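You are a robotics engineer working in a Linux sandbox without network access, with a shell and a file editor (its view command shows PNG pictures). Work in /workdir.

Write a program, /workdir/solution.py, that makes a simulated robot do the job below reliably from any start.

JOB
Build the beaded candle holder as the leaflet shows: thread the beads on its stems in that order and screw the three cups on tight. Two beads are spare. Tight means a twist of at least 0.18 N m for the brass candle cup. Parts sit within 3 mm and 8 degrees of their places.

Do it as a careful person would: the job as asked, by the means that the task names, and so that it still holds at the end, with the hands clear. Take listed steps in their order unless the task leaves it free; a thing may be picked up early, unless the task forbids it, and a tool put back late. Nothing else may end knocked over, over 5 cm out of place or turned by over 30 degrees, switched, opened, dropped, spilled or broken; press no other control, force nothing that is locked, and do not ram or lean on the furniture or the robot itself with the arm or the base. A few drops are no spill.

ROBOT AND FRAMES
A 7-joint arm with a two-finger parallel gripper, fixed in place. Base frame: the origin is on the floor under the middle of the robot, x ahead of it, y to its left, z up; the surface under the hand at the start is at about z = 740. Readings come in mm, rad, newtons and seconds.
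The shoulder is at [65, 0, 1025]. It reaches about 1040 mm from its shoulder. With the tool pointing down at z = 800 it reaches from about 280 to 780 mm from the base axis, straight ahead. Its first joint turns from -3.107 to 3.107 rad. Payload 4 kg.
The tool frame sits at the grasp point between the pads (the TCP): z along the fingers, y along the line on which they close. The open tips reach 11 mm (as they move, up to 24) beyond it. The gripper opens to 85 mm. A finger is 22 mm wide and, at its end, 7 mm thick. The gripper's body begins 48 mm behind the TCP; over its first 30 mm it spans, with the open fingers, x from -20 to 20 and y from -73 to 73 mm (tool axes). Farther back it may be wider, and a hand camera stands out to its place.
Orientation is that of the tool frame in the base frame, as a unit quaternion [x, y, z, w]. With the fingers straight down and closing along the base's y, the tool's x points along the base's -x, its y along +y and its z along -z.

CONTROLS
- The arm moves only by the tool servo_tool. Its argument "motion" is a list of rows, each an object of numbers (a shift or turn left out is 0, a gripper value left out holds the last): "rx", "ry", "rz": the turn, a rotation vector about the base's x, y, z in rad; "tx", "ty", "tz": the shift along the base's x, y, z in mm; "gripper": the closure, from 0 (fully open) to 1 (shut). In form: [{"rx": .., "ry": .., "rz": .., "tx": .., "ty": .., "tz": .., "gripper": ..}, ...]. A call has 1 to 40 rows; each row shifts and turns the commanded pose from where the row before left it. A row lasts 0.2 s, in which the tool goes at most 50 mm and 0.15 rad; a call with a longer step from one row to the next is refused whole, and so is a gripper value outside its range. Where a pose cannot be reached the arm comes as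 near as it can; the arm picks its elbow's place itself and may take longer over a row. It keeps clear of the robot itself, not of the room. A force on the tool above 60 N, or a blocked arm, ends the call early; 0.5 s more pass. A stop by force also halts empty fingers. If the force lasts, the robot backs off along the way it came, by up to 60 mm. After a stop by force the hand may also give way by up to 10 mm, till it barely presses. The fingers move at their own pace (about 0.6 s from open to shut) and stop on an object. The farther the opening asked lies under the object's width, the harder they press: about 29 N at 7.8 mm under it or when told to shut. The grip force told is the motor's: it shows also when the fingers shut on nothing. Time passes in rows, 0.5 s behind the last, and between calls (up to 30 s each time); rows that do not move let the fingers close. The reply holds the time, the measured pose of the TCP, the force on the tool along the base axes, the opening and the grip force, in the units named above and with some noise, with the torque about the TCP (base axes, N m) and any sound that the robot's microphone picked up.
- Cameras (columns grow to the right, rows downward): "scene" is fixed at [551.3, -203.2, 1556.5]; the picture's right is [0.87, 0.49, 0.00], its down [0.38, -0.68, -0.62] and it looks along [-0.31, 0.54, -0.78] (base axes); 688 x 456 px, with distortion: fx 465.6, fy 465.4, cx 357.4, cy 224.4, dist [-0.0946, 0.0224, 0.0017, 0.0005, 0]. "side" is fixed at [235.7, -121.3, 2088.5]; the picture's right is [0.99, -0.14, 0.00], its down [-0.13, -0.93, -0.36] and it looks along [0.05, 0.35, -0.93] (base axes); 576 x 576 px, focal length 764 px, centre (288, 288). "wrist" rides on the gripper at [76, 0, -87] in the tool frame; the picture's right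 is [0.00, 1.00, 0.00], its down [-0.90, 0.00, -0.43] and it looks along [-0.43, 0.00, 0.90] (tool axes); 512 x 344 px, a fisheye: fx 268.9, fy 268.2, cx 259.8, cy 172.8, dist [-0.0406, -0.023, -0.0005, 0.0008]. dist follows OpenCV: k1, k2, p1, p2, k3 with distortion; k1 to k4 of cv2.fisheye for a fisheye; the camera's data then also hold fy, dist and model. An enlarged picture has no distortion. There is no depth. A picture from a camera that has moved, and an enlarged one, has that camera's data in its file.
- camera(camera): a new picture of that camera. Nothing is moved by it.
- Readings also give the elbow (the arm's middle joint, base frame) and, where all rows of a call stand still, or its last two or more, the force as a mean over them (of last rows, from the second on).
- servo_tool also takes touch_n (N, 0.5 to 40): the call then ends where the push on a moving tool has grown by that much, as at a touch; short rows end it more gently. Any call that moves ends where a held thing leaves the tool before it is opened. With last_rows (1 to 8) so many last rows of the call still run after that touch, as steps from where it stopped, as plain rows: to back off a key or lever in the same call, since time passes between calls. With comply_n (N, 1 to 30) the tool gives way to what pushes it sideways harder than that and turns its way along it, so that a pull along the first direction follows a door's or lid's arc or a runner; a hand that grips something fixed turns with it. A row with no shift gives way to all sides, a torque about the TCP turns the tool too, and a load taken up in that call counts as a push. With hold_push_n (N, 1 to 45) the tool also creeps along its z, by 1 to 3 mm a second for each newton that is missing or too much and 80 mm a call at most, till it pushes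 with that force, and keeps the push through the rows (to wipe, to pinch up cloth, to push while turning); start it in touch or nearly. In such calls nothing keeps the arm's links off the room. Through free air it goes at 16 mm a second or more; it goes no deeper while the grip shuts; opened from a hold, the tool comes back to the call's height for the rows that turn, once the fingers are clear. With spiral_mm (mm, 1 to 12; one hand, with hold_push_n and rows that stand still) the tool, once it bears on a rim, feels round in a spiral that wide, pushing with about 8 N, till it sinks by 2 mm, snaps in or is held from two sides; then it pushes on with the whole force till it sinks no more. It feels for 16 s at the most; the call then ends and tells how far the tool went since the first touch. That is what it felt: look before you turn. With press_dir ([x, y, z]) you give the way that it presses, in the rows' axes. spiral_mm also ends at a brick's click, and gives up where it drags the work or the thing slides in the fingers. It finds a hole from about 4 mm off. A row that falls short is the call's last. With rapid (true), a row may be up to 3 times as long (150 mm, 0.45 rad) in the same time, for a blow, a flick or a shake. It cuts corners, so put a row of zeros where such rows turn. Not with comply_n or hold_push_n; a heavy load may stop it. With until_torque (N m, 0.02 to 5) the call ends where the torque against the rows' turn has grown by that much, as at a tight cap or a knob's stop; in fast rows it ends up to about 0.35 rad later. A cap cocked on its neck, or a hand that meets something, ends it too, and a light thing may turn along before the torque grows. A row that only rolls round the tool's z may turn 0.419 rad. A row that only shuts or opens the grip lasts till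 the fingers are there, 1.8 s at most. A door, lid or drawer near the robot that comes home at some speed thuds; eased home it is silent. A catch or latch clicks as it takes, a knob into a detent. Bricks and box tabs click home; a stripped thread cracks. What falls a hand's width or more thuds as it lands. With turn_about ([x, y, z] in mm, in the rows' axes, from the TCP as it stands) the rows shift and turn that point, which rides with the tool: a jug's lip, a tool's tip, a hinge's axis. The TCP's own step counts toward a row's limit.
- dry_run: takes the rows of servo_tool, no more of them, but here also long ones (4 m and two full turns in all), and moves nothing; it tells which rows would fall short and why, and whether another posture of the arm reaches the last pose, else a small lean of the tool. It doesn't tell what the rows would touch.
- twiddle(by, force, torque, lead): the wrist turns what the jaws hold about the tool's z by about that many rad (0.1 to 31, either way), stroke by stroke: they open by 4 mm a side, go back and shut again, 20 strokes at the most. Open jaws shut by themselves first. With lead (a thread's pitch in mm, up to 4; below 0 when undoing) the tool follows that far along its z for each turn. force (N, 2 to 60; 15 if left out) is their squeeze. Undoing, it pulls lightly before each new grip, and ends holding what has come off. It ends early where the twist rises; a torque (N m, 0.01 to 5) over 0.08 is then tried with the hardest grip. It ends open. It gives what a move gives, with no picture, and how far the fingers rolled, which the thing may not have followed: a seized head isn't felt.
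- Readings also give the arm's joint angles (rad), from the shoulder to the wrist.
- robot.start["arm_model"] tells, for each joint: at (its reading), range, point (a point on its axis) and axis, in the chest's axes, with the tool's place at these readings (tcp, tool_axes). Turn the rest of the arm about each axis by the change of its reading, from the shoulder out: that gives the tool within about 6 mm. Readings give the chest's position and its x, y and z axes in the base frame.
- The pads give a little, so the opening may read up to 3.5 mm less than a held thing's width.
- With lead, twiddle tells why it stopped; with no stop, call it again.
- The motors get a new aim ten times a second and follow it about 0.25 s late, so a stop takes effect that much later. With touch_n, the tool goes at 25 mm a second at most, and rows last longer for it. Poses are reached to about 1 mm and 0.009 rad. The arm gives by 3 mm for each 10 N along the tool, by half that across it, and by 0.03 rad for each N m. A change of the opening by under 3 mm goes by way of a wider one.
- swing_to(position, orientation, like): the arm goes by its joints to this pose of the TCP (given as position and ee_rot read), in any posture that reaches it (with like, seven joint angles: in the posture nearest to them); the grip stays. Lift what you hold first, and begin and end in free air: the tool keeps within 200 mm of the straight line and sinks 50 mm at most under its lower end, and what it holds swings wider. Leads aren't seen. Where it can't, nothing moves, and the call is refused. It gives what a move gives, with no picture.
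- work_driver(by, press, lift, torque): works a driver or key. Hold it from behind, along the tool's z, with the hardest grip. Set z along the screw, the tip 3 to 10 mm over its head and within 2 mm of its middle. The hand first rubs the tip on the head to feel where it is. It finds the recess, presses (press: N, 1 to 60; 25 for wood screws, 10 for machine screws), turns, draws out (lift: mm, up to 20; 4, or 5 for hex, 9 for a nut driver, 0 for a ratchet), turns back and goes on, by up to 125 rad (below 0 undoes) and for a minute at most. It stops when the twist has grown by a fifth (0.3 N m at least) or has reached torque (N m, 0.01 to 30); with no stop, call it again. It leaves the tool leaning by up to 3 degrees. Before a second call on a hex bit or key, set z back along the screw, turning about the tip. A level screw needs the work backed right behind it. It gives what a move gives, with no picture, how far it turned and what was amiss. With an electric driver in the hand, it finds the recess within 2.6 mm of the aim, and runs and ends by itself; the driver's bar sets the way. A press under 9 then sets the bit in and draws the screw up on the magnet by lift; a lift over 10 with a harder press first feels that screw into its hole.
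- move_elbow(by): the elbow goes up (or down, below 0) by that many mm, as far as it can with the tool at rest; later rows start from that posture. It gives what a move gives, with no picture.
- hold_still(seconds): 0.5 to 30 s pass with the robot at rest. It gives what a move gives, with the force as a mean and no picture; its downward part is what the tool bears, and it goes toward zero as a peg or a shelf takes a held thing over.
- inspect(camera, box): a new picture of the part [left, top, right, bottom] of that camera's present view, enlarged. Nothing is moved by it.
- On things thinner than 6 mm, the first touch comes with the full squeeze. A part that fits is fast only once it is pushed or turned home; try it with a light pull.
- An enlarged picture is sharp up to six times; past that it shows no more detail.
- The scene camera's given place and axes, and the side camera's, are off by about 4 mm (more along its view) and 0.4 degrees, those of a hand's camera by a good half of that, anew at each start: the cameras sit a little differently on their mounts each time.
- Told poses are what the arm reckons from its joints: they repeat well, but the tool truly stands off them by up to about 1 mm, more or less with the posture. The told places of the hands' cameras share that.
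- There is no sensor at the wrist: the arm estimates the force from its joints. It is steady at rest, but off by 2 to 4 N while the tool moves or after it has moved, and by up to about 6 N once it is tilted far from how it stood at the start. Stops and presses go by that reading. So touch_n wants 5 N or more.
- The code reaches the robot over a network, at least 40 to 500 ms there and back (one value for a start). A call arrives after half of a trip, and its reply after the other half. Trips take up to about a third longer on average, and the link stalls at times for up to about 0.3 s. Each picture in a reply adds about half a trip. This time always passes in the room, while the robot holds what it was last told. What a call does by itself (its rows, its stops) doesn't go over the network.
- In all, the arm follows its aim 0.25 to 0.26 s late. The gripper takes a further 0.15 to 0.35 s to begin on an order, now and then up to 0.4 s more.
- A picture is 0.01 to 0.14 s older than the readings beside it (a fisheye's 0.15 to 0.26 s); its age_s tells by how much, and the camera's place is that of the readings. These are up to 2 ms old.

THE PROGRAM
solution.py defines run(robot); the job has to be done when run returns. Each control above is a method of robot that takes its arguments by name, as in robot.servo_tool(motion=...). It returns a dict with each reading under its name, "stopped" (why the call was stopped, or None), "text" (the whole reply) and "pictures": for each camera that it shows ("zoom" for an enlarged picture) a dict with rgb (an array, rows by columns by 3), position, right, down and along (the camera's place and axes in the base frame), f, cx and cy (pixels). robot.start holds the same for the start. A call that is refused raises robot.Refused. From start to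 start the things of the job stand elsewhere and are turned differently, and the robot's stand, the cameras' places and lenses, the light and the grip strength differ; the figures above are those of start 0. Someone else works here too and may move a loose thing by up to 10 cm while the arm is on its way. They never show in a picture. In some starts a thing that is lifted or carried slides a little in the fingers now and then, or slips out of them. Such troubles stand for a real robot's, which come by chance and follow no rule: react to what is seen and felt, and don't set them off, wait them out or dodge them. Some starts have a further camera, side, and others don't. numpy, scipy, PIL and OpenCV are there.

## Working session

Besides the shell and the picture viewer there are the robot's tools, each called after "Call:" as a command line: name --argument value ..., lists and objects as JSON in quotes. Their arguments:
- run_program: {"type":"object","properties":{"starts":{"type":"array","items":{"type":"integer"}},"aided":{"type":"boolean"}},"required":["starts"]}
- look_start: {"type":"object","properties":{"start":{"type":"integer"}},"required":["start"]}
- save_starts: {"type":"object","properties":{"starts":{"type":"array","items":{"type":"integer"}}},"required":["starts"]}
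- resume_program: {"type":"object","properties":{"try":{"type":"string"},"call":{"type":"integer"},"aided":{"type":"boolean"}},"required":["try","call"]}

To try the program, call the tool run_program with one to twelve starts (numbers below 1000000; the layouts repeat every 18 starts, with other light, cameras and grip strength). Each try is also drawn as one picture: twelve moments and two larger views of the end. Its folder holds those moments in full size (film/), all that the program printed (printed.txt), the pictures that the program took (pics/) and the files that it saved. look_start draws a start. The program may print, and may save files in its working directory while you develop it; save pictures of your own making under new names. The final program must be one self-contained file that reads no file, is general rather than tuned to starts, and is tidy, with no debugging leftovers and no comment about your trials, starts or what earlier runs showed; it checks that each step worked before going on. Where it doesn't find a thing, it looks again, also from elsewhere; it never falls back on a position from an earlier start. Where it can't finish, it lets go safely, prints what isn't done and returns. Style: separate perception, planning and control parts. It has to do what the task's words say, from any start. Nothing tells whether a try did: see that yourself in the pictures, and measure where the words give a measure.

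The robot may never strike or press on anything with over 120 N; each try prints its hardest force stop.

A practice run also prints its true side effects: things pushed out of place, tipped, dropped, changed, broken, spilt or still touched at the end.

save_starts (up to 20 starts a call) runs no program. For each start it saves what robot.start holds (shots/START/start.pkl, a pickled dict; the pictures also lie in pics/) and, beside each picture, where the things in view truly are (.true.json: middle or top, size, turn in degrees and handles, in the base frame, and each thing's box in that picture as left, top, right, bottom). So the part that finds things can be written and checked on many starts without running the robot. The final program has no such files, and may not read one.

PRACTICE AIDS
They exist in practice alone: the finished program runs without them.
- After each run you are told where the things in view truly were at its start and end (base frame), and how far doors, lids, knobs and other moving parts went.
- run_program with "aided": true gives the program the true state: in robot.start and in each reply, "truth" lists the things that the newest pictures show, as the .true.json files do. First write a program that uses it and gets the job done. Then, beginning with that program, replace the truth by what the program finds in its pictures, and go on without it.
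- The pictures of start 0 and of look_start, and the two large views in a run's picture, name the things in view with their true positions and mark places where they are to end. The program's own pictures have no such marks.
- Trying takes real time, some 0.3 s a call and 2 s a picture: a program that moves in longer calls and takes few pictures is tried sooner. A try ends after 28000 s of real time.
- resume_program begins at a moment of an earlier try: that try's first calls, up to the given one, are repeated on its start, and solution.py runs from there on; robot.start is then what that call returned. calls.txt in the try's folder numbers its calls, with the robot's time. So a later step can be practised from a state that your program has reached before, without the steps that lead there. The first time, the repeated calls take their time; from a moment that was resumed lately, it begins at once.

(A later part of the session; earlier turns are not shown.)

```bash
cd /workdir && cat src/40_parts*
```

```text
def ramp(x, low, high):
    return np.clip((x - low) / (high - low), 0, 1)


def tints(colours, grey):
    """For logarithmic colours: the saturation, and how well each fits each coloured kind of part."""
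    chroma = -np.diff(colours, axis=-1) - grey
    hue, saturation = np.degrees(np.arctan2(chroma[..., 1], chroma[..., 0])), np.linalg.norm(chroma, axis=-1)
    return saturation, {name: ramp(np.abs((hue - middle + 180) % 360 - 180), half + 5, half - 5)
                        * ramp(saturation, least, least + 0.15) for name, (middle, half, least) in HUES.items()}


class TopView:
    """A wide picture redrawn as seen from straight above, at the height of the loose parts' middles."""
    STEP, HEIGHT, STEEPEST = 2.0, 12.0, deg(54)

    def __init__(self, view, bench, held=None):
        self.view, self.bench, self.eye = view, bench, view.camera.p
        span = min(460.0, (self.eye[2] - bench.level) * np.tan(self.STEEPEST))
        offsets = np.arange(-span, span, self.STEP)
        self.cells = grid(self.eye[0] + offsets, self.eye[1] + offsets, bench.level + self.HEIGHT)
        colours, shown = log_colours(view, self.cells)
        balls = np.vstack([bench.stem_balls(stem) + [0, 0, 0, 1.5] for stem in range(3)])
        if held:
            balls = np.vstack([balls, balls_at(view.hand.pose.to_world(held.pose.p), held.kind.ball + 6)])
        self.valid = (shown & ~blocked(view, self.cells, balls) & ~bench.behind_board(self.eye, self.cells)
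                      & (unit(self.eye - self.cells)[..., 2] > np.cos(self.STEEPEST)) & bench.in_work_area(self.cells))
        foot = bench.on_foot(self.at_height(self.cells, FOOT[2]), 3) | bench.on_foot(self.at_height(self.cells, 0), 3)
        chroma = -np.diff(colours, axis=-1)
        self.wood = self.valid & ~foot & (np.linalg.norm(chroma - WOOD, axis=-1) < 0.16)
        wood = np.median(colours[self.wood], axis=0) if self.wood.sum() > 300 else 5.24 - np.r_[0, np.cumsum(WOOD)]
        self.grey = GREY - np.diff(wood) - WOOD
        saturation, self.fits = tints(colours, self.grey)
        light = colours.mean(-1) - wood.mean()
        self.dark = ramp(light, -0.45, -0.7) * ~foot
        self.fits["black"] = ramp(light, -0.6, -0.9) * ramp(saturation, 0.4, 0.25) * ~foot
        self.fits["pink"] *= ramp(light, -0.5, -0.3)
        self.coloured = np.max(list(self.fits.values()), axis=0)
        pale = ramp(saturation, 0.2, 0.12)
        self.white = self.standing_out(colours, 11, 20, 0.5 * foot) * self.mean(pale, self.disc(11))[0]
        busy, share = self.mean(np.maximum(self.coloured, pale * ramp(light, 0.05, 0.15) * ~foot), self.disc(14))
        near_white = cv2.dilate(self.white, self.disc(8).astype(np.uint8))
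        self.vacant = (share > 0.97) & (busy < 0.17) & (near_white < 0.34)
        self.wood &= (light > -0.3) & (self.coloured < 0.3)

    def at_height(self, points, height):
        """Where the lines of sight through the points are so high above the table."""
        drop = self.eye[2] - self.bench.level - height
        return self.eye + (points - self.eye) * drop / np.maximum(self.eye[2] - points[..., 2:], 1)

    def disc(self, outer, inner=-1.0):
        reach = int(outer / self.STEP)
        radius = np.hypot(*np.mgrid[-reach:reach + 1, -reach:reach + 1]) * self.STEP
        return ((radius <= outer) & (radius > inner)).astype(np.float32)

    def mean(self, layer, kernel):
        """The mean of a layer over the valid cells under a kernel, and the share of them that is valid."""
        weights = kernel / kernel.sum()
        total, share = (cv2.filter2D(image.astype(np.float32), -1, weights, borderType=cv2.BORDER_CONSTANT)
                        for image in (layer * self.valid, self.valid))
        return total / np.maximum(share, 1e-3), share

    def standing_out(self, colours, inner, outer, extra):
        """How clearly each cell is the middle of a disc that is bluer and brighter than its surroundings all round."""
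        blue, light = (cv2.GaussianBlur(layer, (0, 0), 0.7) for layer in (colours[..., 2], colours.mean(-1)))
        steps = []
        for angle in np.arange(12) * np.pi / 6:
            near, far = (np.round(heading(angle)[:2] * radius / self.STEP).astype(int) for radius in (inner, outer))
            bluer, brighter = (np.roll(layer, near, (0, 1)) - np.roll(layer, far, (0, 1)) for layer in (blue, light))
            steps.append(ramp(bluer - extra, 0.08, 0.22) * ramp(brighter, 0.02, 0.1))
        return np.mean(steps, axis=0, dtype=np.float32) ** 2

    def at(self, layer, point):
        """The value of a layer where the picture shows a point."""
        column, row = np.round((self.at_height(point, self.HEIGHT) - self.cells[0, 0])[:2] / self.STEP).astype(int)
        return layer[row, column] if 0 <= min(row, column) and max(row, column) < len(layer) else 0

    def bare_spots(self):
        """Points of the table with nothing but wood around them."""
        bare = cv2.erode(self.wood.astype(np.uint8), self.disc(30).astype(np.uint8), borderValue=0)
        return list(self.at_height(self.cells[::12, ::12][bare[::12, ::12] > 0], 0.0))

    def parts(self):
        """The loose parts that the picture shows."""
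        peaks = []
        for name, kind in KINDS.items():
            radius = kind.shape.radius
            layer = self.coloured if name == "white" else self.fits["orange" if name == "cup" else name]
            inner, share = self.mean(layer, self.disc(radius, 3))
            outer, around = self.mean(self.dark if name == "black" else layer, self.disc(radius + 13, radius + 5))
            score = self.white - 1.5 * inner if name == "white" else inner - 1.2 * outer
            score = score * (share > 0.55) * (around > 0.3)
            tops = (score > 0.42) & (score == cv2.dilate(score, self.disc(10).astype(np.uint8)))
            whole = (share > 0.92) & ((around > 0.75) & (outer < 0.3) if name == "black" else around > 0.55)
            peaks += [(float(score[at]) + 0.12 * (name == "cup"), name, at, whole[at]) for at in zip(*np.nonzero(tops))]
        taken, found = [], []
        for score, name, at, whole in sorted(peaks, reverse=True):
            shape, cell = KINDS[name].shape, self.cells[at]
            if all(flat_distance(cell, other) > 0.8 * (shape.radius + radius) for other, radius in taken):
                taken.append((cell, shape.radius))
                place = self.at_height(cell, (FOOT[2] if self.bench.on_foot(cell) else 1.5) + shape.height / 2)
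                if whole:
                    detail = self.view.scale(place) * unit(self.eye - place)[2] ** 2
                    found.append(Part(name, Pose(place), detail, {name: score ** 2 * min(detail, 0.7)}))
        return found


def closeness(a, b):
    """The distance between two parts, as a share of the distance at which they touch."""
    return flat_distance(a.pose.p, b.pose.p) / (a.kind.shape.radius + b.kind.shape.radius)


def update_parts(bench, top):
    """Merge a top view into the list of loose parts: add new ones, move known ones, drop those that are gone."""
    unseen, found = list(bench.parts), top.parts()
    for seen in found:
        known = min(unseen, key=lambda part: closeness(part, seen), default=None)
        if known is None or closeness(known, seen) > 0.75:
            bench.parts.append(seen)
            continue
        unseen.remove(known)
        for name, vote in seen.votes.items():
            known.votes[name] = known.votes.get(name, 0.0) + vote
        known.name = max(known.votes, key=known.votes.get)
        moved = flat_distance(known.pose.p, seen.pose.p) > 3 + 2.5 / seen.detail
        if known.name == seen.name and (seen.detail > known.detail or moved):
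            known.pose, known.detail = seen.pose, seen.detail
    for part in unseen:
        displaced = any(closeness(part, seen) < (1.25 if seen.name == part.name else 0.95) for seen in found)
        if displaced or top.at(top.vacant, part.pose.p):
            bench.parts.remove(part)


def colour_match(view, name, pose, grey):
    """Whether the surface of a part at that pose has the part's colour, glare left aside."""
    shape = KINDS[name].shape
    facing = (unit(pose.to_local(view.camera.p) - shape.points) * (shape.left + shape.right)).sum(1) > 0.7
    local = shape.points[facing & (np.hypot(*shape.points.T[:2]) > 6)] * 0.94
    colours, shown = log_colours(view, pose.to_world(local))
    colours = colours[shown & view.unhidden(pose.to_world(local), 1.5)]
    if len(colours) < 20:
        return False
    saturation, fits = tints(colours, grey)
    light = colours.mean(-1)
    if name == "white":
        return np.mean(saturation < 0.3) > 0.6 and np.mean(light > 4.3) > 0.3
    if name == "black":
        return np.mean(saturation < 0.4) > 0.6 and np.mean(light < 4.4) > 0.2
    own, glare = fits["orange" if name == "cup" else name].mean(), np.mean((saturation < 0.4) & (light > 5))
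    return own > max(0.12, 0.45 * (1 - glare))


def spun(shape, pose):
    """The poses that differ from this one by a turn about its axis and look different."""
    turns = np.arange(3) * 2 * np.pi / (3 * shape.sides) if shape.faceted else [0.0]
    return [Pose(pose.p, pose.R @ turn(angle * UP)) for angle in turns]


def best_fit(view, name, poses, grey):
    """The best fit of a part of the right colour that starts from one of the poses."""
    fits = [refine([view], KINDS[name].shape, pose) for pose in poses]
    return max((fit for fit in fits if fit.share > 0.3 and colour_match(view, name, fit.pose, grey)),
               key=lambda fit: fit.merit, default=None)


def fit_part(view, name, guesses, within, grey, rise=None, keep=4):
    """The best fit of a part within so many mm of the guessed poses."""
    shape = KINDS[name].shape
    ranked = scan(view, shape, [pose for guess in guesses for pose in spun(shape, guess)], within, rise=rise)
    return best_fit(view, name, [pose for _, pose in ranked[:keep]], grey) or Fit(guesses[0])


def fit_by_hole(view, name, middle, grey):
    """The best fit of a bead that is turned about its middle until its hole lies on a ring in the picture."""
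    shape, poses = KINDS[name].shape, []
    if shape.hollow or shape.faceted:
        return Fit(Pose(middle))
    leans = grid(*[np.radians(np.arange(-72, 73, 3))] * 2).reshape(-1, 3)
    leans = leans[np.linalg.norm(leans, axis=1) < deg(73)]
    axes = swing(UP, view.camera.p - middle) @ turn(leans)
    ring = np.array([heading(angle) for angle in np.arange(16) * np.pi / 8])
    inner, outer = (log_colours(view, middle + (ring * radius + UP * (shape.high - 1)) @ axes.transpose(0, 2, 1))[0]
                    for radius in (BORE - 0.6, BORE + 0.6))
    contrast = np.linalg.norm(inner - outer, axis=-1)
    scores = (contrast ** 2 / (contrast ** 2 + 0.3 ** 2)).mean(1)
    for _ in range(3):
        best = scores.argmax()
        poses.append(Pose(middle, axes[best]))
        scores[np.linalg.norm(leans - leans[best], axis=1) < deg(15)] = 0
    return best_fit(view, name, poses, grey) or Fit(Pose(middle))


def better(fit, other, margin=0.0):
    """The other fit if it beats the first by the margin, else the first."""
    return other if other.merit > fit.merit + margin else fit


def in_doubt(fit, shape, support, hole):
    """A round bead shows much the same outline however it lies: only its hole tells."""
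    return fit.support < support or fit.hole < hole and not (shape.hollow or shape.faceted)


def examine_loose(view, part, bench):
    """The exact pose of a part that lies on the table, or None if it is not there."""
    shape, eye = part.kind.shape, view.camera.p

    def lowered(pose, floor):
        return Pose(eye + (pose.p - eye) * (eye[2] - floor - shape.reach(pose, -UP)) / (eye[2] - pose.p[2]), pose.R)

    floor = bench.level + (FOOT[2] if bench.on_foot(part.pose.p) else 0.0)
    poses = Pose(part.pose.p), part.pose
    fit = fit_part(view, part.name, [lowered(pose, floor + 2) for pose in poses], 12, bench.grey, UP, 3)
    if in_doubt(fit, shape, 0.75, 0.6):
        leans = (20, 38, 54, 68, 82, 96, 110, 165) if shape.hollow else (20, 50, 70, 90)
        poses = [Pose(part.pose.p, turn(heading(azimuth) * deg(lean)))
                 for lean in leans for azimuth in np.arange(0, 2 * np.pi, np.pi / (8 if 30 < lean < 150 else 4))]
        other = fit_part(view, part.name, [lowered(pose, floor + 2) for pose in poses], 12, bench.grey, UP, 8)
        other = better(other, fit_by_hole(view, part.name, better(fit, other).pose.p, bench.grey))
        fit = better(fit, other, 0.03)
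    height = fit.pose.p[2] - shape.reach(fit.pose, -UP) - floor
    print('   loose',part.name,fit.pose.p,'tilt %.0f sup %.2f hole %.2f share %.2f height %.1f'%(np.degrees(angle_between(fit.pose.axis,UP)),fit.support,fit.hole,fit.share,height))
    if fit.support < 0.42 or not -8 < height < 13:
        return None
    pose = fit.pose if shape.hollow or fit.pose.axis[2] > 0 else Pose(fit.pose.p, fit.pose.R @ turn([np.pi, 0, 0]))
    if angle_between(pose.axis, UP) < deg(4):
        pose = Pose(pose.p, swing(pose.axis, UP) @ pose.R)
    ring = [np.r_[pose.p[:2], floor] + heading(angle) * (shape.radius + 3) for angle in np.arange(24) * np.pi / 12]
    colours, _ = log_colours(view, np.array(ring))
    on_mat = np.mean(tints(colours, bench.grey)[0] < 0.19) > 0.55 and height > 1 and not bench.on_foot(pose.p)
    leaning = deg(7) < angle_between(pose.axis, UP) < deg(35)
    return lowered(pose, floor + (MAT if on_mat and not leaning else 0.0))


def examine_held(view, part, bench, on_stem=False):
    """The fit of the part between the fingers, which may have slid or turned there. A stem hides its hole."""
    tool, inside = view.hand.pose, part.pose
    fit = fit_part(view, part.name, [tool @ inside], 6, bench.grey)
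    for angles in (np.arange(-90, 90, 12), np.arange(-24, 25, 6)):
        if not in_doubt(fit, part.kind.shape, *((0.5, 0.0) if on_stem else (0.65, 0.6))):
            break
        poses = [tool @ Pose(inside.p, turn([0, angle, 0]) @ inside.R) for angle in np.radians(angles)]
        other = fit_part(view, part.name, poses, 12, bench.grey, keep=8)
        other = better(other, fit_by_hole(view, part.name, better(fit, other).pose.p, bench.grey))
        turned = np.arccos(min(1.0, abs(other.pose.axis @ fit.pose.axis)))
        fit = better(fit, other, 0.03 + 0.1 * turned)
        inside = tool.inverse() @ fit.pose
    return fit


def fit_capped_tip(view, guess, within, grey):
    """A stem's tip near a guess whose height is trusted, judging by the cup that covers it."""
    eye, rise = view.camera.p, UP * (KINDS["cup"].shape.height / 2 - CUP_LEAD_IN - 1)
    fit = fit_part(view, "cup", [Pose(guess + rise)], within, grey, UP)
    return Fit(Pose(eye + (fit.pose.p - eye) * (eye - guess - rise)[2] / (eye - fit.pose.p)[2] - rise), fit.support)


def examine_stack(view, stem, bench):
    """How far above its seat the last part of a stack sits, or None if it is not on the stem."""
    name, seat, best = bench.stacks[stem][-1], bench.seat(stem), None
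    shape = KINDS[name].shape
    for gap in np.arange(0, bench.tips[stem][2] - seat.p[2] + shape.height / 2, 6):
        fit = fit_part(view, name, [seat.shifted(UP * gap)], 3, bench.grey, keep=2)
        sight = unit(fit.pose.p - view.camera.p)
        off = fit.pose.p - seat.p
        along = -(off[:2] @ sight[:2]) / (sight[:2] @ sight[:2] + 0.3 ** 2)
        off = off + along * sight
        if fit.support > 0.4 and np.hypot(*off[:2]) < 3.5 and (best is None or fit.support > best[0] + 0.05):
            best = fit.support, float(off[2])
            print('   stack',name,off,'along %.1f sup %.2f hole %.2f'%(along,fit.support,fit.hole))
            if abs(off[2]) < 4:
                break
```

```bash
cd /workdir && cat src/50_arm_model* src/55_planner*
```

```text
# ======================================================================================
# Planning
# ======================================================================================

class Reach:
    """What the arm can reach, and how the tool goes from one pose to the next."""
    MAX_ROLL = deg(140)
    MIN_BEND, MAX_BEND = deg(14), deg(108)

    def __init__(self, start):
        model = start["arm_model"]
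        points = np.array(model["point"], float) + start["chest position"]
        self.shoulder = np.r_[points[0, :2], points[1, 2]]
        self.upper = np.linalg.norm(points[3] - points[1])
        self.fore = np.linalg.norm(points[5] - points[3])
        self.hand = np.linalg.norm(np.array(model["tcp"]) - model["point"][5])

    def bearing(self, point):
        return azimuth_of(point - self.shoulder)

    def radius(self, point):
        return flat_distance(point, self.shoulder)

    def facing(self, pose):
        """Azimuth of the camera's side of the hand, on the branch that the last joint allows."""
        bearing = self.bearing(pose.p - self.hand * pose.axis)
        return bearing + wrap(azimuth_of(pose.R[:, 1]) + np.pi / 2 - bearing)

    def elbow(self, pose):
        """Where the elbow is when it stands as high as it can."""
        line = pose.p - self.hand * pose.axis - self.shoulder
        span, out = np.linalg.norm(line), unit(line)
        along = (self.upper ** 2 - self.fore ** 2 + span ** 2) / (2 * span)
        return self.shoulder + out * along + unit(UP - out * out[2]) * np.sqrt(max(self.upper ** 2 - along ** 2, 0))

    def spare(self, pose, least_bend=MIN_BEND):
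        """How far a pose lies inside the arm's limits, in mm or half degrees; negative outside."""
        wrist = pose.p - self.hand * pose.axis
        span = np.linalg.norm(wrist - self.shoulder)
        room = min(self.upper + self.fore - 14 - span, span - 270, self.radius(wrist) - 230)
        if room < 0:
            return room
        bend = angle_between(wrist - self.elbow(pose), pose.axis)
        roll = abs(self.facing(pose) - self.bearing(wrist))
        return min(room, 2 * np.degrees(min(self.MAX_BEND - bend, bend - least_bend, self.MAX_ROLL - roll)))

    def between(self, a, b):
        """The motion from a to b as a function of 0..1, with its length and its turn."""
        spin = self.facing(b) - self.facing(a)
        rest = Rotation.from_matrix(turn(-spin * UP) @ b.R @ a.R.T).as_rotvec()

        def at(s):
            return Pose(a.p + s * (b.p - a.p), turn(s * spin * UP) @ turn(s * rest) @ a.R)
        return at, float(np.linalg.norm(b.p - a.p)), abs(spin) + float(np.linalg.norm(rest))


@dataclass
class Grasp:
    pose: Pose
    width: float
    opening: float
    cost: float = 0.0

    @property
    def hover(self):
        return self.pose.shifted(-50 * self.pose.axis)


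@dataclass
class Threading:
    """The tool's axes that hold a part upright over a stem, and how deep the stem may enter before it is let go."""
    axes: np.ndarray
    held: Part
    tip: np.ndarray
    depth: float = 0.0
    cost: float = 0.0

    def at(self, depth):
        """The tool's pose when the tip is so far inside the part."""
        middle = self.tip + UP * (self.held.kind.shape.height / 2 - depth)
        return Pose(middle - self.axes @ self.held.pose.p, self.axes)

    def depth_at(self, tool):
        return float(self.at(0).p[2] - tool.p[2])

    def viewing(self, camera):
        """A pose beside the tip, from which the camera (given in the tool frame) sees both tip and part."""
        shape, outward = self.held.kind.shape, heading(azimuth_of(self.axes[:, 1]) + np.pi / 2)
        sight = self.axes @ (self.held.pose.p - camera)
        lean = np.arctan2(sight @ outward, -sight[2])
        back = (self.held.kind.ball + 9) / np.cos(lean) + (14 + shape.height / 2) * np.tan(lean)
        return self.at(-14).shifted(-outward * float(np.clip(back, 8, 45)))


class Planner:
    """Chooses poses and paths that the arm reaches and that keep the hand off everything on the bench."""
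    TILTS = np.radians([0, 3, 6, 10, -6, -12, 15, 21, -20, 28, 36, 43, 50])
    LYING_TILTS = np.radians([0, 20, 30, 40, 48, 55, -20, -30, -36, -42])
    MARGIN = 14.0

    def __init__(self, reach, bench, camera):
        self.reach, self.bench, self.camera = reach, bench, camera

    def clearance(self, pose, opening, balls, held=None):
        """The gap between the hand, forearm and held part, and the balls; for the hand's body also the table."""
        hand = Hand(pose, opening)
        gap = hand.bottoms()[4:].min() - self.bench.level - MAT
        near = balls[np.linalg.norm(balls[:, :3] - (pose.p - 150 * pose.axis), axis=1) < 270]
        if len(near):
            gap = min(gap, (hand.distances(near[:, :3]) - near[:, 3]).min())
            if held:
                gaps = np.linalg.norm(near[:, :3] - pose.to_world(held.pose.p), axis=1) - near[:, 3] - held.kind.ball
                gap = min(gap, gaps.min())
        if len(balls):
            wrist = pose.p - self.reach.hand * pose.axis
            forearm = self.reach.elbow(pose) - wrist
            share = np.clip((balls[:, :3] - wrist) @ forearm / (forearm @ forearm), 0, 1)
            gaps = np.linalg.norm(balls[:, :3] - wrist - share[:, None] * forearm, axis=1) - balls[:, 3] - 65
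            gap = min(gap, gaps.min())
        return float(gap)

    def is_free(self, pose, opening=85.0, held=None):
        return self.reach.spare(pose) > 4 and self.clearance(pose, opening, self.bench.balls(), held) > self.MARGIN

    def route(self, start, goal, opening, held=None):
        """The poses to go through, ending with the goal, or None. The wrist straightens only if need be."""
        return self._route(start, goal, opening, held, Reach.MIN_BEND) or self._route(start, goal, opening, held, 0.0)

    def _route(self, start, goal, opening, held, least_bend):
        balls = self.bench.balls()
        ends = [(pose, self.clearance(pose, opening, balls, held), min(0, self.reach.spare(pose)))
                for pose in (start, goal)]
        checked = {}

        def allowed(pose):
            away = [np.linalg.norm(pose.p - end.p) for end, _, _ in ends]
            margin = min(self.MARGIN, *(gap - 2.5 + 0.15 * d for d, (_, gap, _) in zip(away, ends)))
            slack = min(0, *(spare - 3 + 0.05 * d for d, (_, _, spare) in zip(away, ends)))
            return self.reach.spare(pose, least_bend) >= slack and self.clearance(pose, opening, balls, held) >= margin

        def open_way(a, b):
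            if (id(a), id(b)) not in checked:
                at, length, angle = self.reach.between(a, b)
                shares = np.linspace(0, 1, int(max(length / 10, angle / 0.07)) + 2)
                checked[id(a), id(b)] = all(allowed(at(s)) for s in np.r_[shares[::4], shares])
            return checked[id(a), id(b)]

        def exits(pose):
            lifts = [UP * (self.bench.level + height - pose.p[2]) for height in (130, 190, 250, 340)]
            moves = [lift for lift in lifts if lift[2] > 10] + [-pose.axis * back for back in (40, 120, 220)]
            return [[]] + [[pose.shifted(move)] for move in moves]

        hubs = [[]] + [[self.lookout(self.reach.bearing(pose.p), radius, height)]
                       for pose in (start, goal) for radius, height in ((520, 250), (470, 360))]
        hubs += [hubs[1] + hubs[3], hubs[2] + hubs[4]]
        paths = [a + hub + b + [goal] for a, hub, b in itertools.product(exits(start), hubs, exits(goal))]
        paths.sort(key=lambda path: sum(np.linalg.norm(a.p - b.p) + 70 for a, b in zip([start] + path, path)))
        return next((path for path in paths if all(open_way(a, b) for a, b in zip([start] + path, path))), None)

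    def lookout(self, bearing, radius, height, tilt=0.0):
        place = self.reach.shoulder + heading(bearing) * radius
        return Pose(np.r_[place[:2], self.bench.level + height], tool_axes(bearing, tilt))

    def views_of(self, point, distance, turns, tilts, opening=85.0, held=None):
        """Free poses that have the point so far from the camera, a little above the middle of the picture."""
        ahead = self.camera + distance * heading(0) * -np.sin(deg(17)) + distance * UP * np.cos(deg(17))
        for swivel, tilt in itertools.product(turns, tilts):
            axes = tool_axes(self.reach.bearing(point) + deg(swivel), deg(tilt))
            pose = Pose(point - axes @ ahead, axes)
            if self.is_free(pose, opening, held):
                yield pose

    @staticmethod
    def favourite(part):
        """The side from which to come at a part; it changes after each failure."""
        return deg((0, 50, -50, 95, -95)[part.failures % 5])

    def _pinch(self, axes, contact, width, floors):
        """The tool's pose that has the contact well inside the pads and the finger tips above the floors."""
        tip = Hand.tip(width)
        spots = grid(np.arange(-7, 8.0), [0.0])[0, :, None] + UP * (tip - np.arange(1.0, 17.5, 0.5))[:, None]
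        corners = np.array([(x, y * (width / 2 + 9), tip) for x in (-11, 11) for y in (-1, 1)])
        free = np.ones(spots.shape[:2], bool)
        for point, normal in floors:
            free &= (contact - point) @ normal - spots @ (axes.T @ normal) + (corners @ (axes.T @ normal)).min() >= 1.9
        if not free.any():
            return None, 0.0
        inset = tip - spots[..., 2]
        hold = np.where(free, 1 / (1.6 / (11 - np.abs(spots[..., 0])) + 1 / inset) - 0.08 * np.abs(spots[..., 0]), -9)
        best = np.unravel_index(hold.argmax(), hold.shape)
        return Pose(contact - axes @ spots[best], axes), float(hold[best])

    def _pinches(self, part):
        """Ways to take a standing, overturned or lying part, before any look at the things around it."""
        kind, pose = part.kind, part.pose
        bearing, table = self.reach.bearing(pose.p), (UP * self.bench.level, UP)
        if pose.axis[2] > np.cos(deg(35)):
            floors = [table, (pose.to_world(UP * kind.floor), pose.axis)]
            ways = [(swing(UP, pose.axis) @ tool_axes(bearing + swivel, tilt), kind.hold, kind.width)
                    for swivel in np.radians(np.arange(-135, 136, 15)) for tilt in self.TILTS]
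        elif pose.axis[2] < -np.cos(deg(35)):
            floors = [table, (pose.to_world(UP * CUP_NUT.floor), -pose.axis)]
            ways = [(tool_axes(bearing + swivel, tilt), CUP_NUT.hold, CUP_NUT.width)
                    for swivel in np.radians(np.arange(-135, 136, 15)) for tilt in np.radians([48, 55])]
        else:
            floors = [table, (pose.p - UP * kind.shape.reach(pose, -UP), UP)]
            if part.name == "cup":
                floors.append((pose.to_world(UP * kind.floor), pose.axis))
            along = azimuth_of(pose.axis)
            ways = [(tool_axes(along + swivel, tilt), kind.hold, kind.width)
                    for swivel in np.radians([0, 180, 8, -8, 172, -172]) for tilt in self.LYING_TILTS]
            if part.name != "cup" and abs(pose.axis[2]) < 0.3:
                ways += [(tool_axes(along + swivel, tilt), 0.0, kind.shape.height)
                         for swivel in (np.pi / 2, -np.pi / 2) for tilt in self.TILTS]
        for axes, hold, width in ways:
            tool, firmness = self._pinch(axes, pose.to_world(UP * hold), width, floors)
            if tool and min(self.reach.spare(tool), self.reach.spare(tool.shifted(-50 * tool.axis))) > 3:
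                swivel = abs(self.reach.facing(tool) - bearing - self.favourite(part))
                yield Grasp(tool, width, width + 16, swivel / deg(50) + angle_between(tool.axis, -UP) / deg(12)
                            + max(0.0, 2.5 - firmness) + max(0.0, 15 - self.reach.spare(tool)) / 5)

    def grasp(self, part, stem, present=None):
        """The best way to take a part that is to go on a stem; a hand that is already `present` is rather kept."""
        balls, best, onward = self.bench.balls(without=part), None, {}
        grasps = list(self._pinches(part))
        if present:
            for grasp in grasps:
                grasp.cost += min(1.0, Rotation.from_matrix(present.R.T @ grasp.pose.R).magnitude() / deg(12))
        for grasp in sorted(grasps, key=lambda grasp: grasp.cost):
            if best and grasp.cost >= best.cost:
                break
            way = [grasp.pose.shifted(-back * grasp.pose.axis) for back in (0, 12, 25, 50)]
            for spread in (16, 10):
                gap = min(self.clearance(pose, grasp.width + spread, balls) for pose in way)
                if gap > 5:
                    break
            if gap < 1:
                continue
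            held = Part(part.name, upended(part.name, grasp.pose.inverse() @ part.pose))
            key = tuple(np.round(30 * held.pose.axis))
            if key not in onward:
                threading = self.threading(held, stem)
                onward[key] = threading.cost if threading else 7 + self.landing_cost(held)
            grasp.opening = grasp.width + spread
            grasp.cost += onward[key] + max(0.0, 12 - gap) ** 2 / 12 + (16 - spread) / 6
            if best is None or grasp.cost < best.cost:
                best = grasp
        return best

    def threading(self, held, stem):
        """How to bring a held part down a stem, or None if it lies too askew in the fingers."""
        axis, shape, tip = held.pose.axis, held.kind.shape, self.bench.tips[stem]
        tilt = np.arctan2(axis[0], -axis[2])
        if held.name == "cup":
            if angle_between(axis, -UP) > deg(4) or np.hypot(*held.pose.p[:2]) > 2.5:
                return None
        elif not deg(-44) < tilt < deg(57) or abs(axis[1]) > np.sin(deg(18)):
            return None
        top, balls = self.bench.stack_top(stem), self.bench.balls()
        on_stem = np.linalg.norm(balls[:, :2] - tip[:2], axis=1) < 1
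        balls = balls[~(on_stem & (balls[:, 3] > 5) & (balls[:, 2] > top - 30))]
        opening, best = held.kind.width + 14, None
        for away, swivel in sorted((abs(s - self.favourite(held)), s) for s in np.radians(np.arange(-120, 121, 15))):
            cost = away / deg(60) + max(0.0, -tilt - deg(15)) / deg(8) + max(0.0, tilt - deg(35)) / deg(10)
            if best and cost >= best.cost:
                break
            axes = tool_axes(azimuth_of(self.bench.holder.R[:, 1]) + swivel, tilt)
            plan = Threading(swing(axes @ axis, UP) @ axes, held, tip)
            lowest = Hand(plan.at(0), held.kind.width).bottoms()[:2].min()
            deepest = CUP_LEAD_IN + 2 if held.name == "cup" else min(52.0, tip[2] - top - 2, lowest - top - 2)
            viewing = plan.viewing(self.camera)
            gap = min(self.clearance(pose, opening, balls) for pose in (viewing, plan.at(0)))
            for depth in np.linspace(deepest / 6, deepest, 6):
                deeper = self.clearance(plan.at(depth), opening, balls)
                if deeper < 4:
                    break
                plan.depth, gap = float(depth), min(gap, deeper)
            spare = min(self.reach.spare(pose) for pose in (viewing, plan.at(-45), plan.at(plan.depth)))
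            if gap < 4 or spare < 3 or plan.depth < min(deepest - 0.1, shape.height + 2):
                continue
            plan.cost = cost + (deepest - plan.depth) / 15 + max(0.0, 10 - gap) / 4 + max(0.0, 15 - spare) / 8
            if best is None or plan.cost < best.cost:
                best = plan
        return best

    def dish_grasp(self, stem):
        """The pads on the rim of a cup's dish, where they have the longest lever."""
        cup, width = self.bench.seat(stem).p, 2 * KINDS["cup"].shape.radius
        return Grasp(Pose(cup + UP * (Hand.tip(width) - 11.2), tool_axes(self.reach.bearing(cup))), width, width + 16)

    @staticmethod
    def _landing(held):
        """The tool's tilt for putting a held part down, and by how much the part then misses standing upright."""
        axis = held.pose.axis
        tilt = float(np.clip(np.arctan2(axis[0], -axis[2]), deg(-40), deg(54)))
        return tilt, angle_between(tool_axes(0, tilt) @ axis, UP)

    def landing_cost(self, held):
        tilt, askew = self._landing(held)
        return 25.0 if askew > deg(20) else abs(tilt) / deg(40) + askew / deg(3)

    def landing(self, held, present):
        """The tool's pose that stands a held part on a bare spot, else lays it there pointing at the robot."""
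        tilt, askew = self._landing(held)
        standing = askew < deg(32 if held.name == "cup" else 22) or abs(tilt) < deg(30) and askew < deg(40)
        balls, options = self.bench.balls(), []
        for spot, swivel in itertools.product(self.bench.spots.values(), np.radians(np.arange(-135, 136, 22.5))):
            bearing = self.reach.bearing(spot)
            axes = tool_axes(bearing + swivel, tilt if standing else 0.0)
            axis = axes @ held.pose.axis
            if standing:
                axes = swing(axis, unit(UP + heading(azimuth_of(axes[:, 0])) * (axis @ heading(azimuth_of(axes[:, 0])))
                                        * (abs(tilt) > deg(39)))) @ axes
            elif held.name != "cup":
                axes = swing(axis, unit(axis * [1, 1, 0])) @ axes
            part = Pose(np.zeros(3), axes @ held.pose.R)
            pose = Pose(spot + UP * held.kind.shape.reach(part, -UP) - axes @ held.pose.p, axes)
            pose = pose.shifted(UP * max(0.0, spot[2] + 1 - Hand(pose, held.kind.width).bottoms().min()))
            spare = min(self.reach.spare(pose), self.reach.spare(pose.shifted(UP * 50)))
            if spare > 8:
                crosswise = 0.0 if standing else 4 * abs(np.cross(part.axis, heading(bearing))[2])
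                options.append((abs(swivel) / deg(60) + flat_distance(spot, present.p) / 400 + crosswise
                                + abs(self.reach.radius(spot) - 570) / 80, len(options), pose))
        for margin, (_, _, pose) in itertools.product((16, 8), sorted(options)):
            again = Pose(pose.to_world(held.pose.p) + UP * 20, tool_axes(self.reach.bearing(pose.p)))
            way = (pose, pose.shifted(UP * 50), pose.shifted(-50 * pose.axis), again)
            if all(self.clearance(p, held.kind.width + 16, balls, held) > margin for p in way):
                return pose
        return None


def upended(name, pose):
    """A bead is the same from both ends: in the tool frame, let its axis point toward the hand."""
    if name != "cup" and pose.axis[2] > 0:
        return Pose(pose.p, pose.R @ turn([np.pi, 0, 0]))
    return pose
```

```bash
cd /workdir && cat src/70_control*
```

```text
# ======================================================================================
# Control
# ======================================================================================

class Trouble(Exception):
    """A step did not go as planned; unless that is final, the job looks again and tries anew."""

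    def __init__(self, reason, final=False):
        super().__init__(reason)
        self.final = final


class Arm:
    """Moves the tool, works the fingers and takes pictures."""
    FULL_OPENING = 85.0
    WRENCH_STEP = 0.08

    def __init__(self, robot):
        self.robot, self.reach = robot, Reach(robot.start)
        self.note(robot.start, steady=False)
        self.lens = robot.start["pictures"]["wrist"]
        self.mount = self.pose.inverse() @ View(self.lens).told
        self.correction = Pose(np.zeros(3))
        self.unwound = False

    def call(self, control, **arguments):
        try:
            return getattr(self.robot, control)(**arguments)
        except self.robot.Refused as refusal:
            raise Trouble(f"{control} was refused: {refusal}") from refusal

    def note(self, reply, steady=True):
        """Take in a reply. Rows count from the commanded pose, so that is tracked beside the measured one."""
        self.reply = reply
        self.pose = Pose(np.array(reply["position"], float), Rotation.from_quat(reply["ee_rot"]).as_matrix())
        self.opening = float(reply["opening"])
        if steady and not reply["stopped"] and self.miss(self.command) < 2.5:
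            lag = Rotation.from_matrix(self.pose.R @ self.command.R.T).as_rotvec()
            self.command = Pose(self.command.p + 0.1 * (self.pose.p - self.command.p), turn(0.1 * lag) @ self.command.R)
        else:
            self.command = self.pose
        return reply

    def miss(self, goal):
        """Distance from a goal, a degree counting as much as a millimetre."""
        angle = Rotation.from_matrix(self.pose.R @ goal.R.T).magnitude()
        return max(float(np.linalg.norm(self.pose.p - goal.p)), float(np.degrees(angle)))

    @staticmethod
    def row(a, b):
        values = np.r_[b.p - a.p, Rotation.from_matrix(b.R @ a.R.T).as_rotvec()]
        return dict(zip(("tx", "ty", "tz", "rx", "ry", "rz"), map(float, values)))

    def steps(self, goals, pace):
        """Poses 0.2 s apart that ease in and out of each goal."""
        poses = [self.command]
        for goal in goals:
            at, length, angle = self.reach.between(poses[-1], goal)
            for count in itertools.count(1):
                ramp = np.minimum(np.minimum(np.arange(1, count + 1), np.arange(count, 0, -1)) * 0.34, 1.0)
                if ramp.sum() >= max(length / pace, angle / 0.14):
                    break
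            poses += [at(s) for s in np.cumsum(ramp) / ramp.sum()]
        return poses

    def follow(self, goals, opening=None, pace=45.0, rest=0, **options):
        """Go through the goals in turn. Returns why the move was stopped, or None."""
        poses = self.steps(goals, pace)
        poses += [poses[-1]] * rest
        for first in range(0, len(poses) - 1, 40):
            stretch = [self.command] + poses[first + 1:first + 41]
            rows = [self.row(a, b) for a, b in zip(stretch, stretch[1:])]
            if opening is not None:
                rows[0]["gripper"] = self.closure(opening)
            self.command = stretch[-1]
            stopped = self.note(self.call("servo_tool", motion=rows, **options))["stopped"]
            if stopped:
                return stopped
            if self.miss(stretch[-1]) > 5:
                return "the arm fell short"
        return None

    def go(self, *goals, **options):
        stopped = self.follow(goals, **options)
        if stopped:
            raise Trouble(stopped)

    def feel_toward(self, goal, pace, force=6.0):
        """Move gently until the goal or a touch. Returns whether the move ended early."""
        stopped = self.follow([goal], pace=pace, rest=1, touch_n=force)
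        if "left the tool" in (stopped or ""):
            raise Trouble(stopped)
        return stopped is not None

    def closure(self, opening):
        return float(np.clip(1 - opening / self.FULL_OPENING, 0, 1))

    def grip(self, opening):
        self.note(self.call("servo_tool", motion=[{"gripper": self.closure(opening)}]))

    def is_twisted(self):
        """Whether the wrist has flipped over, or a joint along the arm is near its end."""
        joints = self.reply["joint angles"]
        return joints[5] < 0 or abs(joints[4]) > 1.7 or abs(joints[2]) > 2.0 or abs(joints[6]) > 2.9

    def unwind(self, goal):
        """Swing to a pose in the plain elbow-up posture, from which all of the table is in reach."""
        bearing = self.reach.bearing(goal.p)
        like = [bearing, 0.3, 0.0, 1.4, 0.0, 1.4, float(self.reach.facing(goal) - bearing)]
        with contextlib.suppress(Trouble):
            self.note(self.call("swing_to", position=goal.p.tolist(), like=like,
                                orientation=Rotation.from_matrix(goal.R).as_quat().tolist()), steady=False)
            self.unwound = True

    def raise_elbow(self):
        """The elbow creeps sideways as the tool turns. Bring it back up, short of the top, where it would jerk."""
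        sag = self.reach.elbow(self.pose)[2] - self.reply["elbow"][2]
        if sag > 25:
            print('   elbow',round(sag))
            reply = self.call("move_elbow", by=float(sag - 12))
            if np.linalg.norm(reply["position"] - self.pose.p) > 2:
                reply = self.call("hold_still", seconds=1.0)
            self.note(reply)

    def pause(self):
        self.note(self.call("hold_still", seconds=0.5), steady=False)

    def roll(self, angle):
        """Turn the tool about the upright. Returns the twist that it then feels against screwing on."""
        count = max(3, int(abs(angle) / 0.3) + 1)
        return self.note(self.call("servo_tool", motion=[{"rz": angle / count}] * count), steady=False)["moment"][2]

    def spin(self, angle, torque):
        """Screw what stands between the fingers on by that angle, or back, and end open with the wrist centred.

        Returns how far the fingers rolled, and whether the twist rose before that.
        """
        start, lead = self.pose.p, THREAD_PITCH if angle > 0 else -THREAD_PITCH
        reply = self.note(self.call("twiddle", by=angle, force=15, torque=torque, lead=lead), steady=False)
        if flat_distance(start, self.pose.p) > 8:
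            raise Trouble("the hand has strayed from the cup")
        if reply["grasp_force"] < 5:
            self.roll(-reply["joint angles"][6])
        return float(np.sign(angle) * abs(reply.get("fingers rolled", angle))), "twist" in (reply["stopped"] or "")

    def wrench(self, aim):
        """Turn on with the hardest grip until the twist reaches the aim or the pads slip. Returns the twist.

        Single readings scatter and hold the wrist's own friction, so they are averaged and set against a free turn.
        """
        opening, twists = self.opening, []
        self.roll(1.4)
        idle = [self.roll(-self.WRENCH_STEP) for _ in range(7)][1:]
        self.grip(0.0)
        while len(twists) < 16 and (len(twists) < 8 or np.mean(twists[-6:]) - np.mean(idle) < aim):
            twists.append(self.roll(-self.WRENCH_STEP))
        print('   wrench',self.opening,self.reply['grasp_force'],end=' ')
        self.grip(opening)
        idle += [self.roll(-self.WRENCH_STEP) for _ in range(6)]
        print('idle',np.array(idle),'twists',np.array(twists))
        return float(max(np.mean(twists[-6:]), np.mean(twists[-12:])) - np.mean(idle))

    def _view(self, picture):
        return View(picture, self.correction, Hand(self.pose, self.opening))

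    def look(self):
        return self._view(self.call("camera", camera="wrist")["pictures"]["wrist"])

    def look_at_room(self):
        return View(self.call("camera", camera="scene")["pictures"]["scene"])

    def look_closely(self, points, margin):
        """An enlarged picture of the points with so many mm around them."""
        points = np.atleast_2d(points)
        lens = View(self.lens)
        lens.camera = self.pose @ self.mount @ self.correction
        uv = lens.project(points)
        pads = np.array([[margin * lens.scale(p)] for p in points])
        low, high = (uv - pads).min(0), (uv + pads).max(0)
        half = float(np.clip((high - low).max() / 2, 40, lens.size.min() / 2))
        middle = np.clip((low + high) / 2, half, lens.size - half)
        box = [int(v) for v in np.r_[middle - half, middle + half]]
        return self._view(self.call("inspect", camera="wrist", box=box)["pictures"]["zoom"])
```

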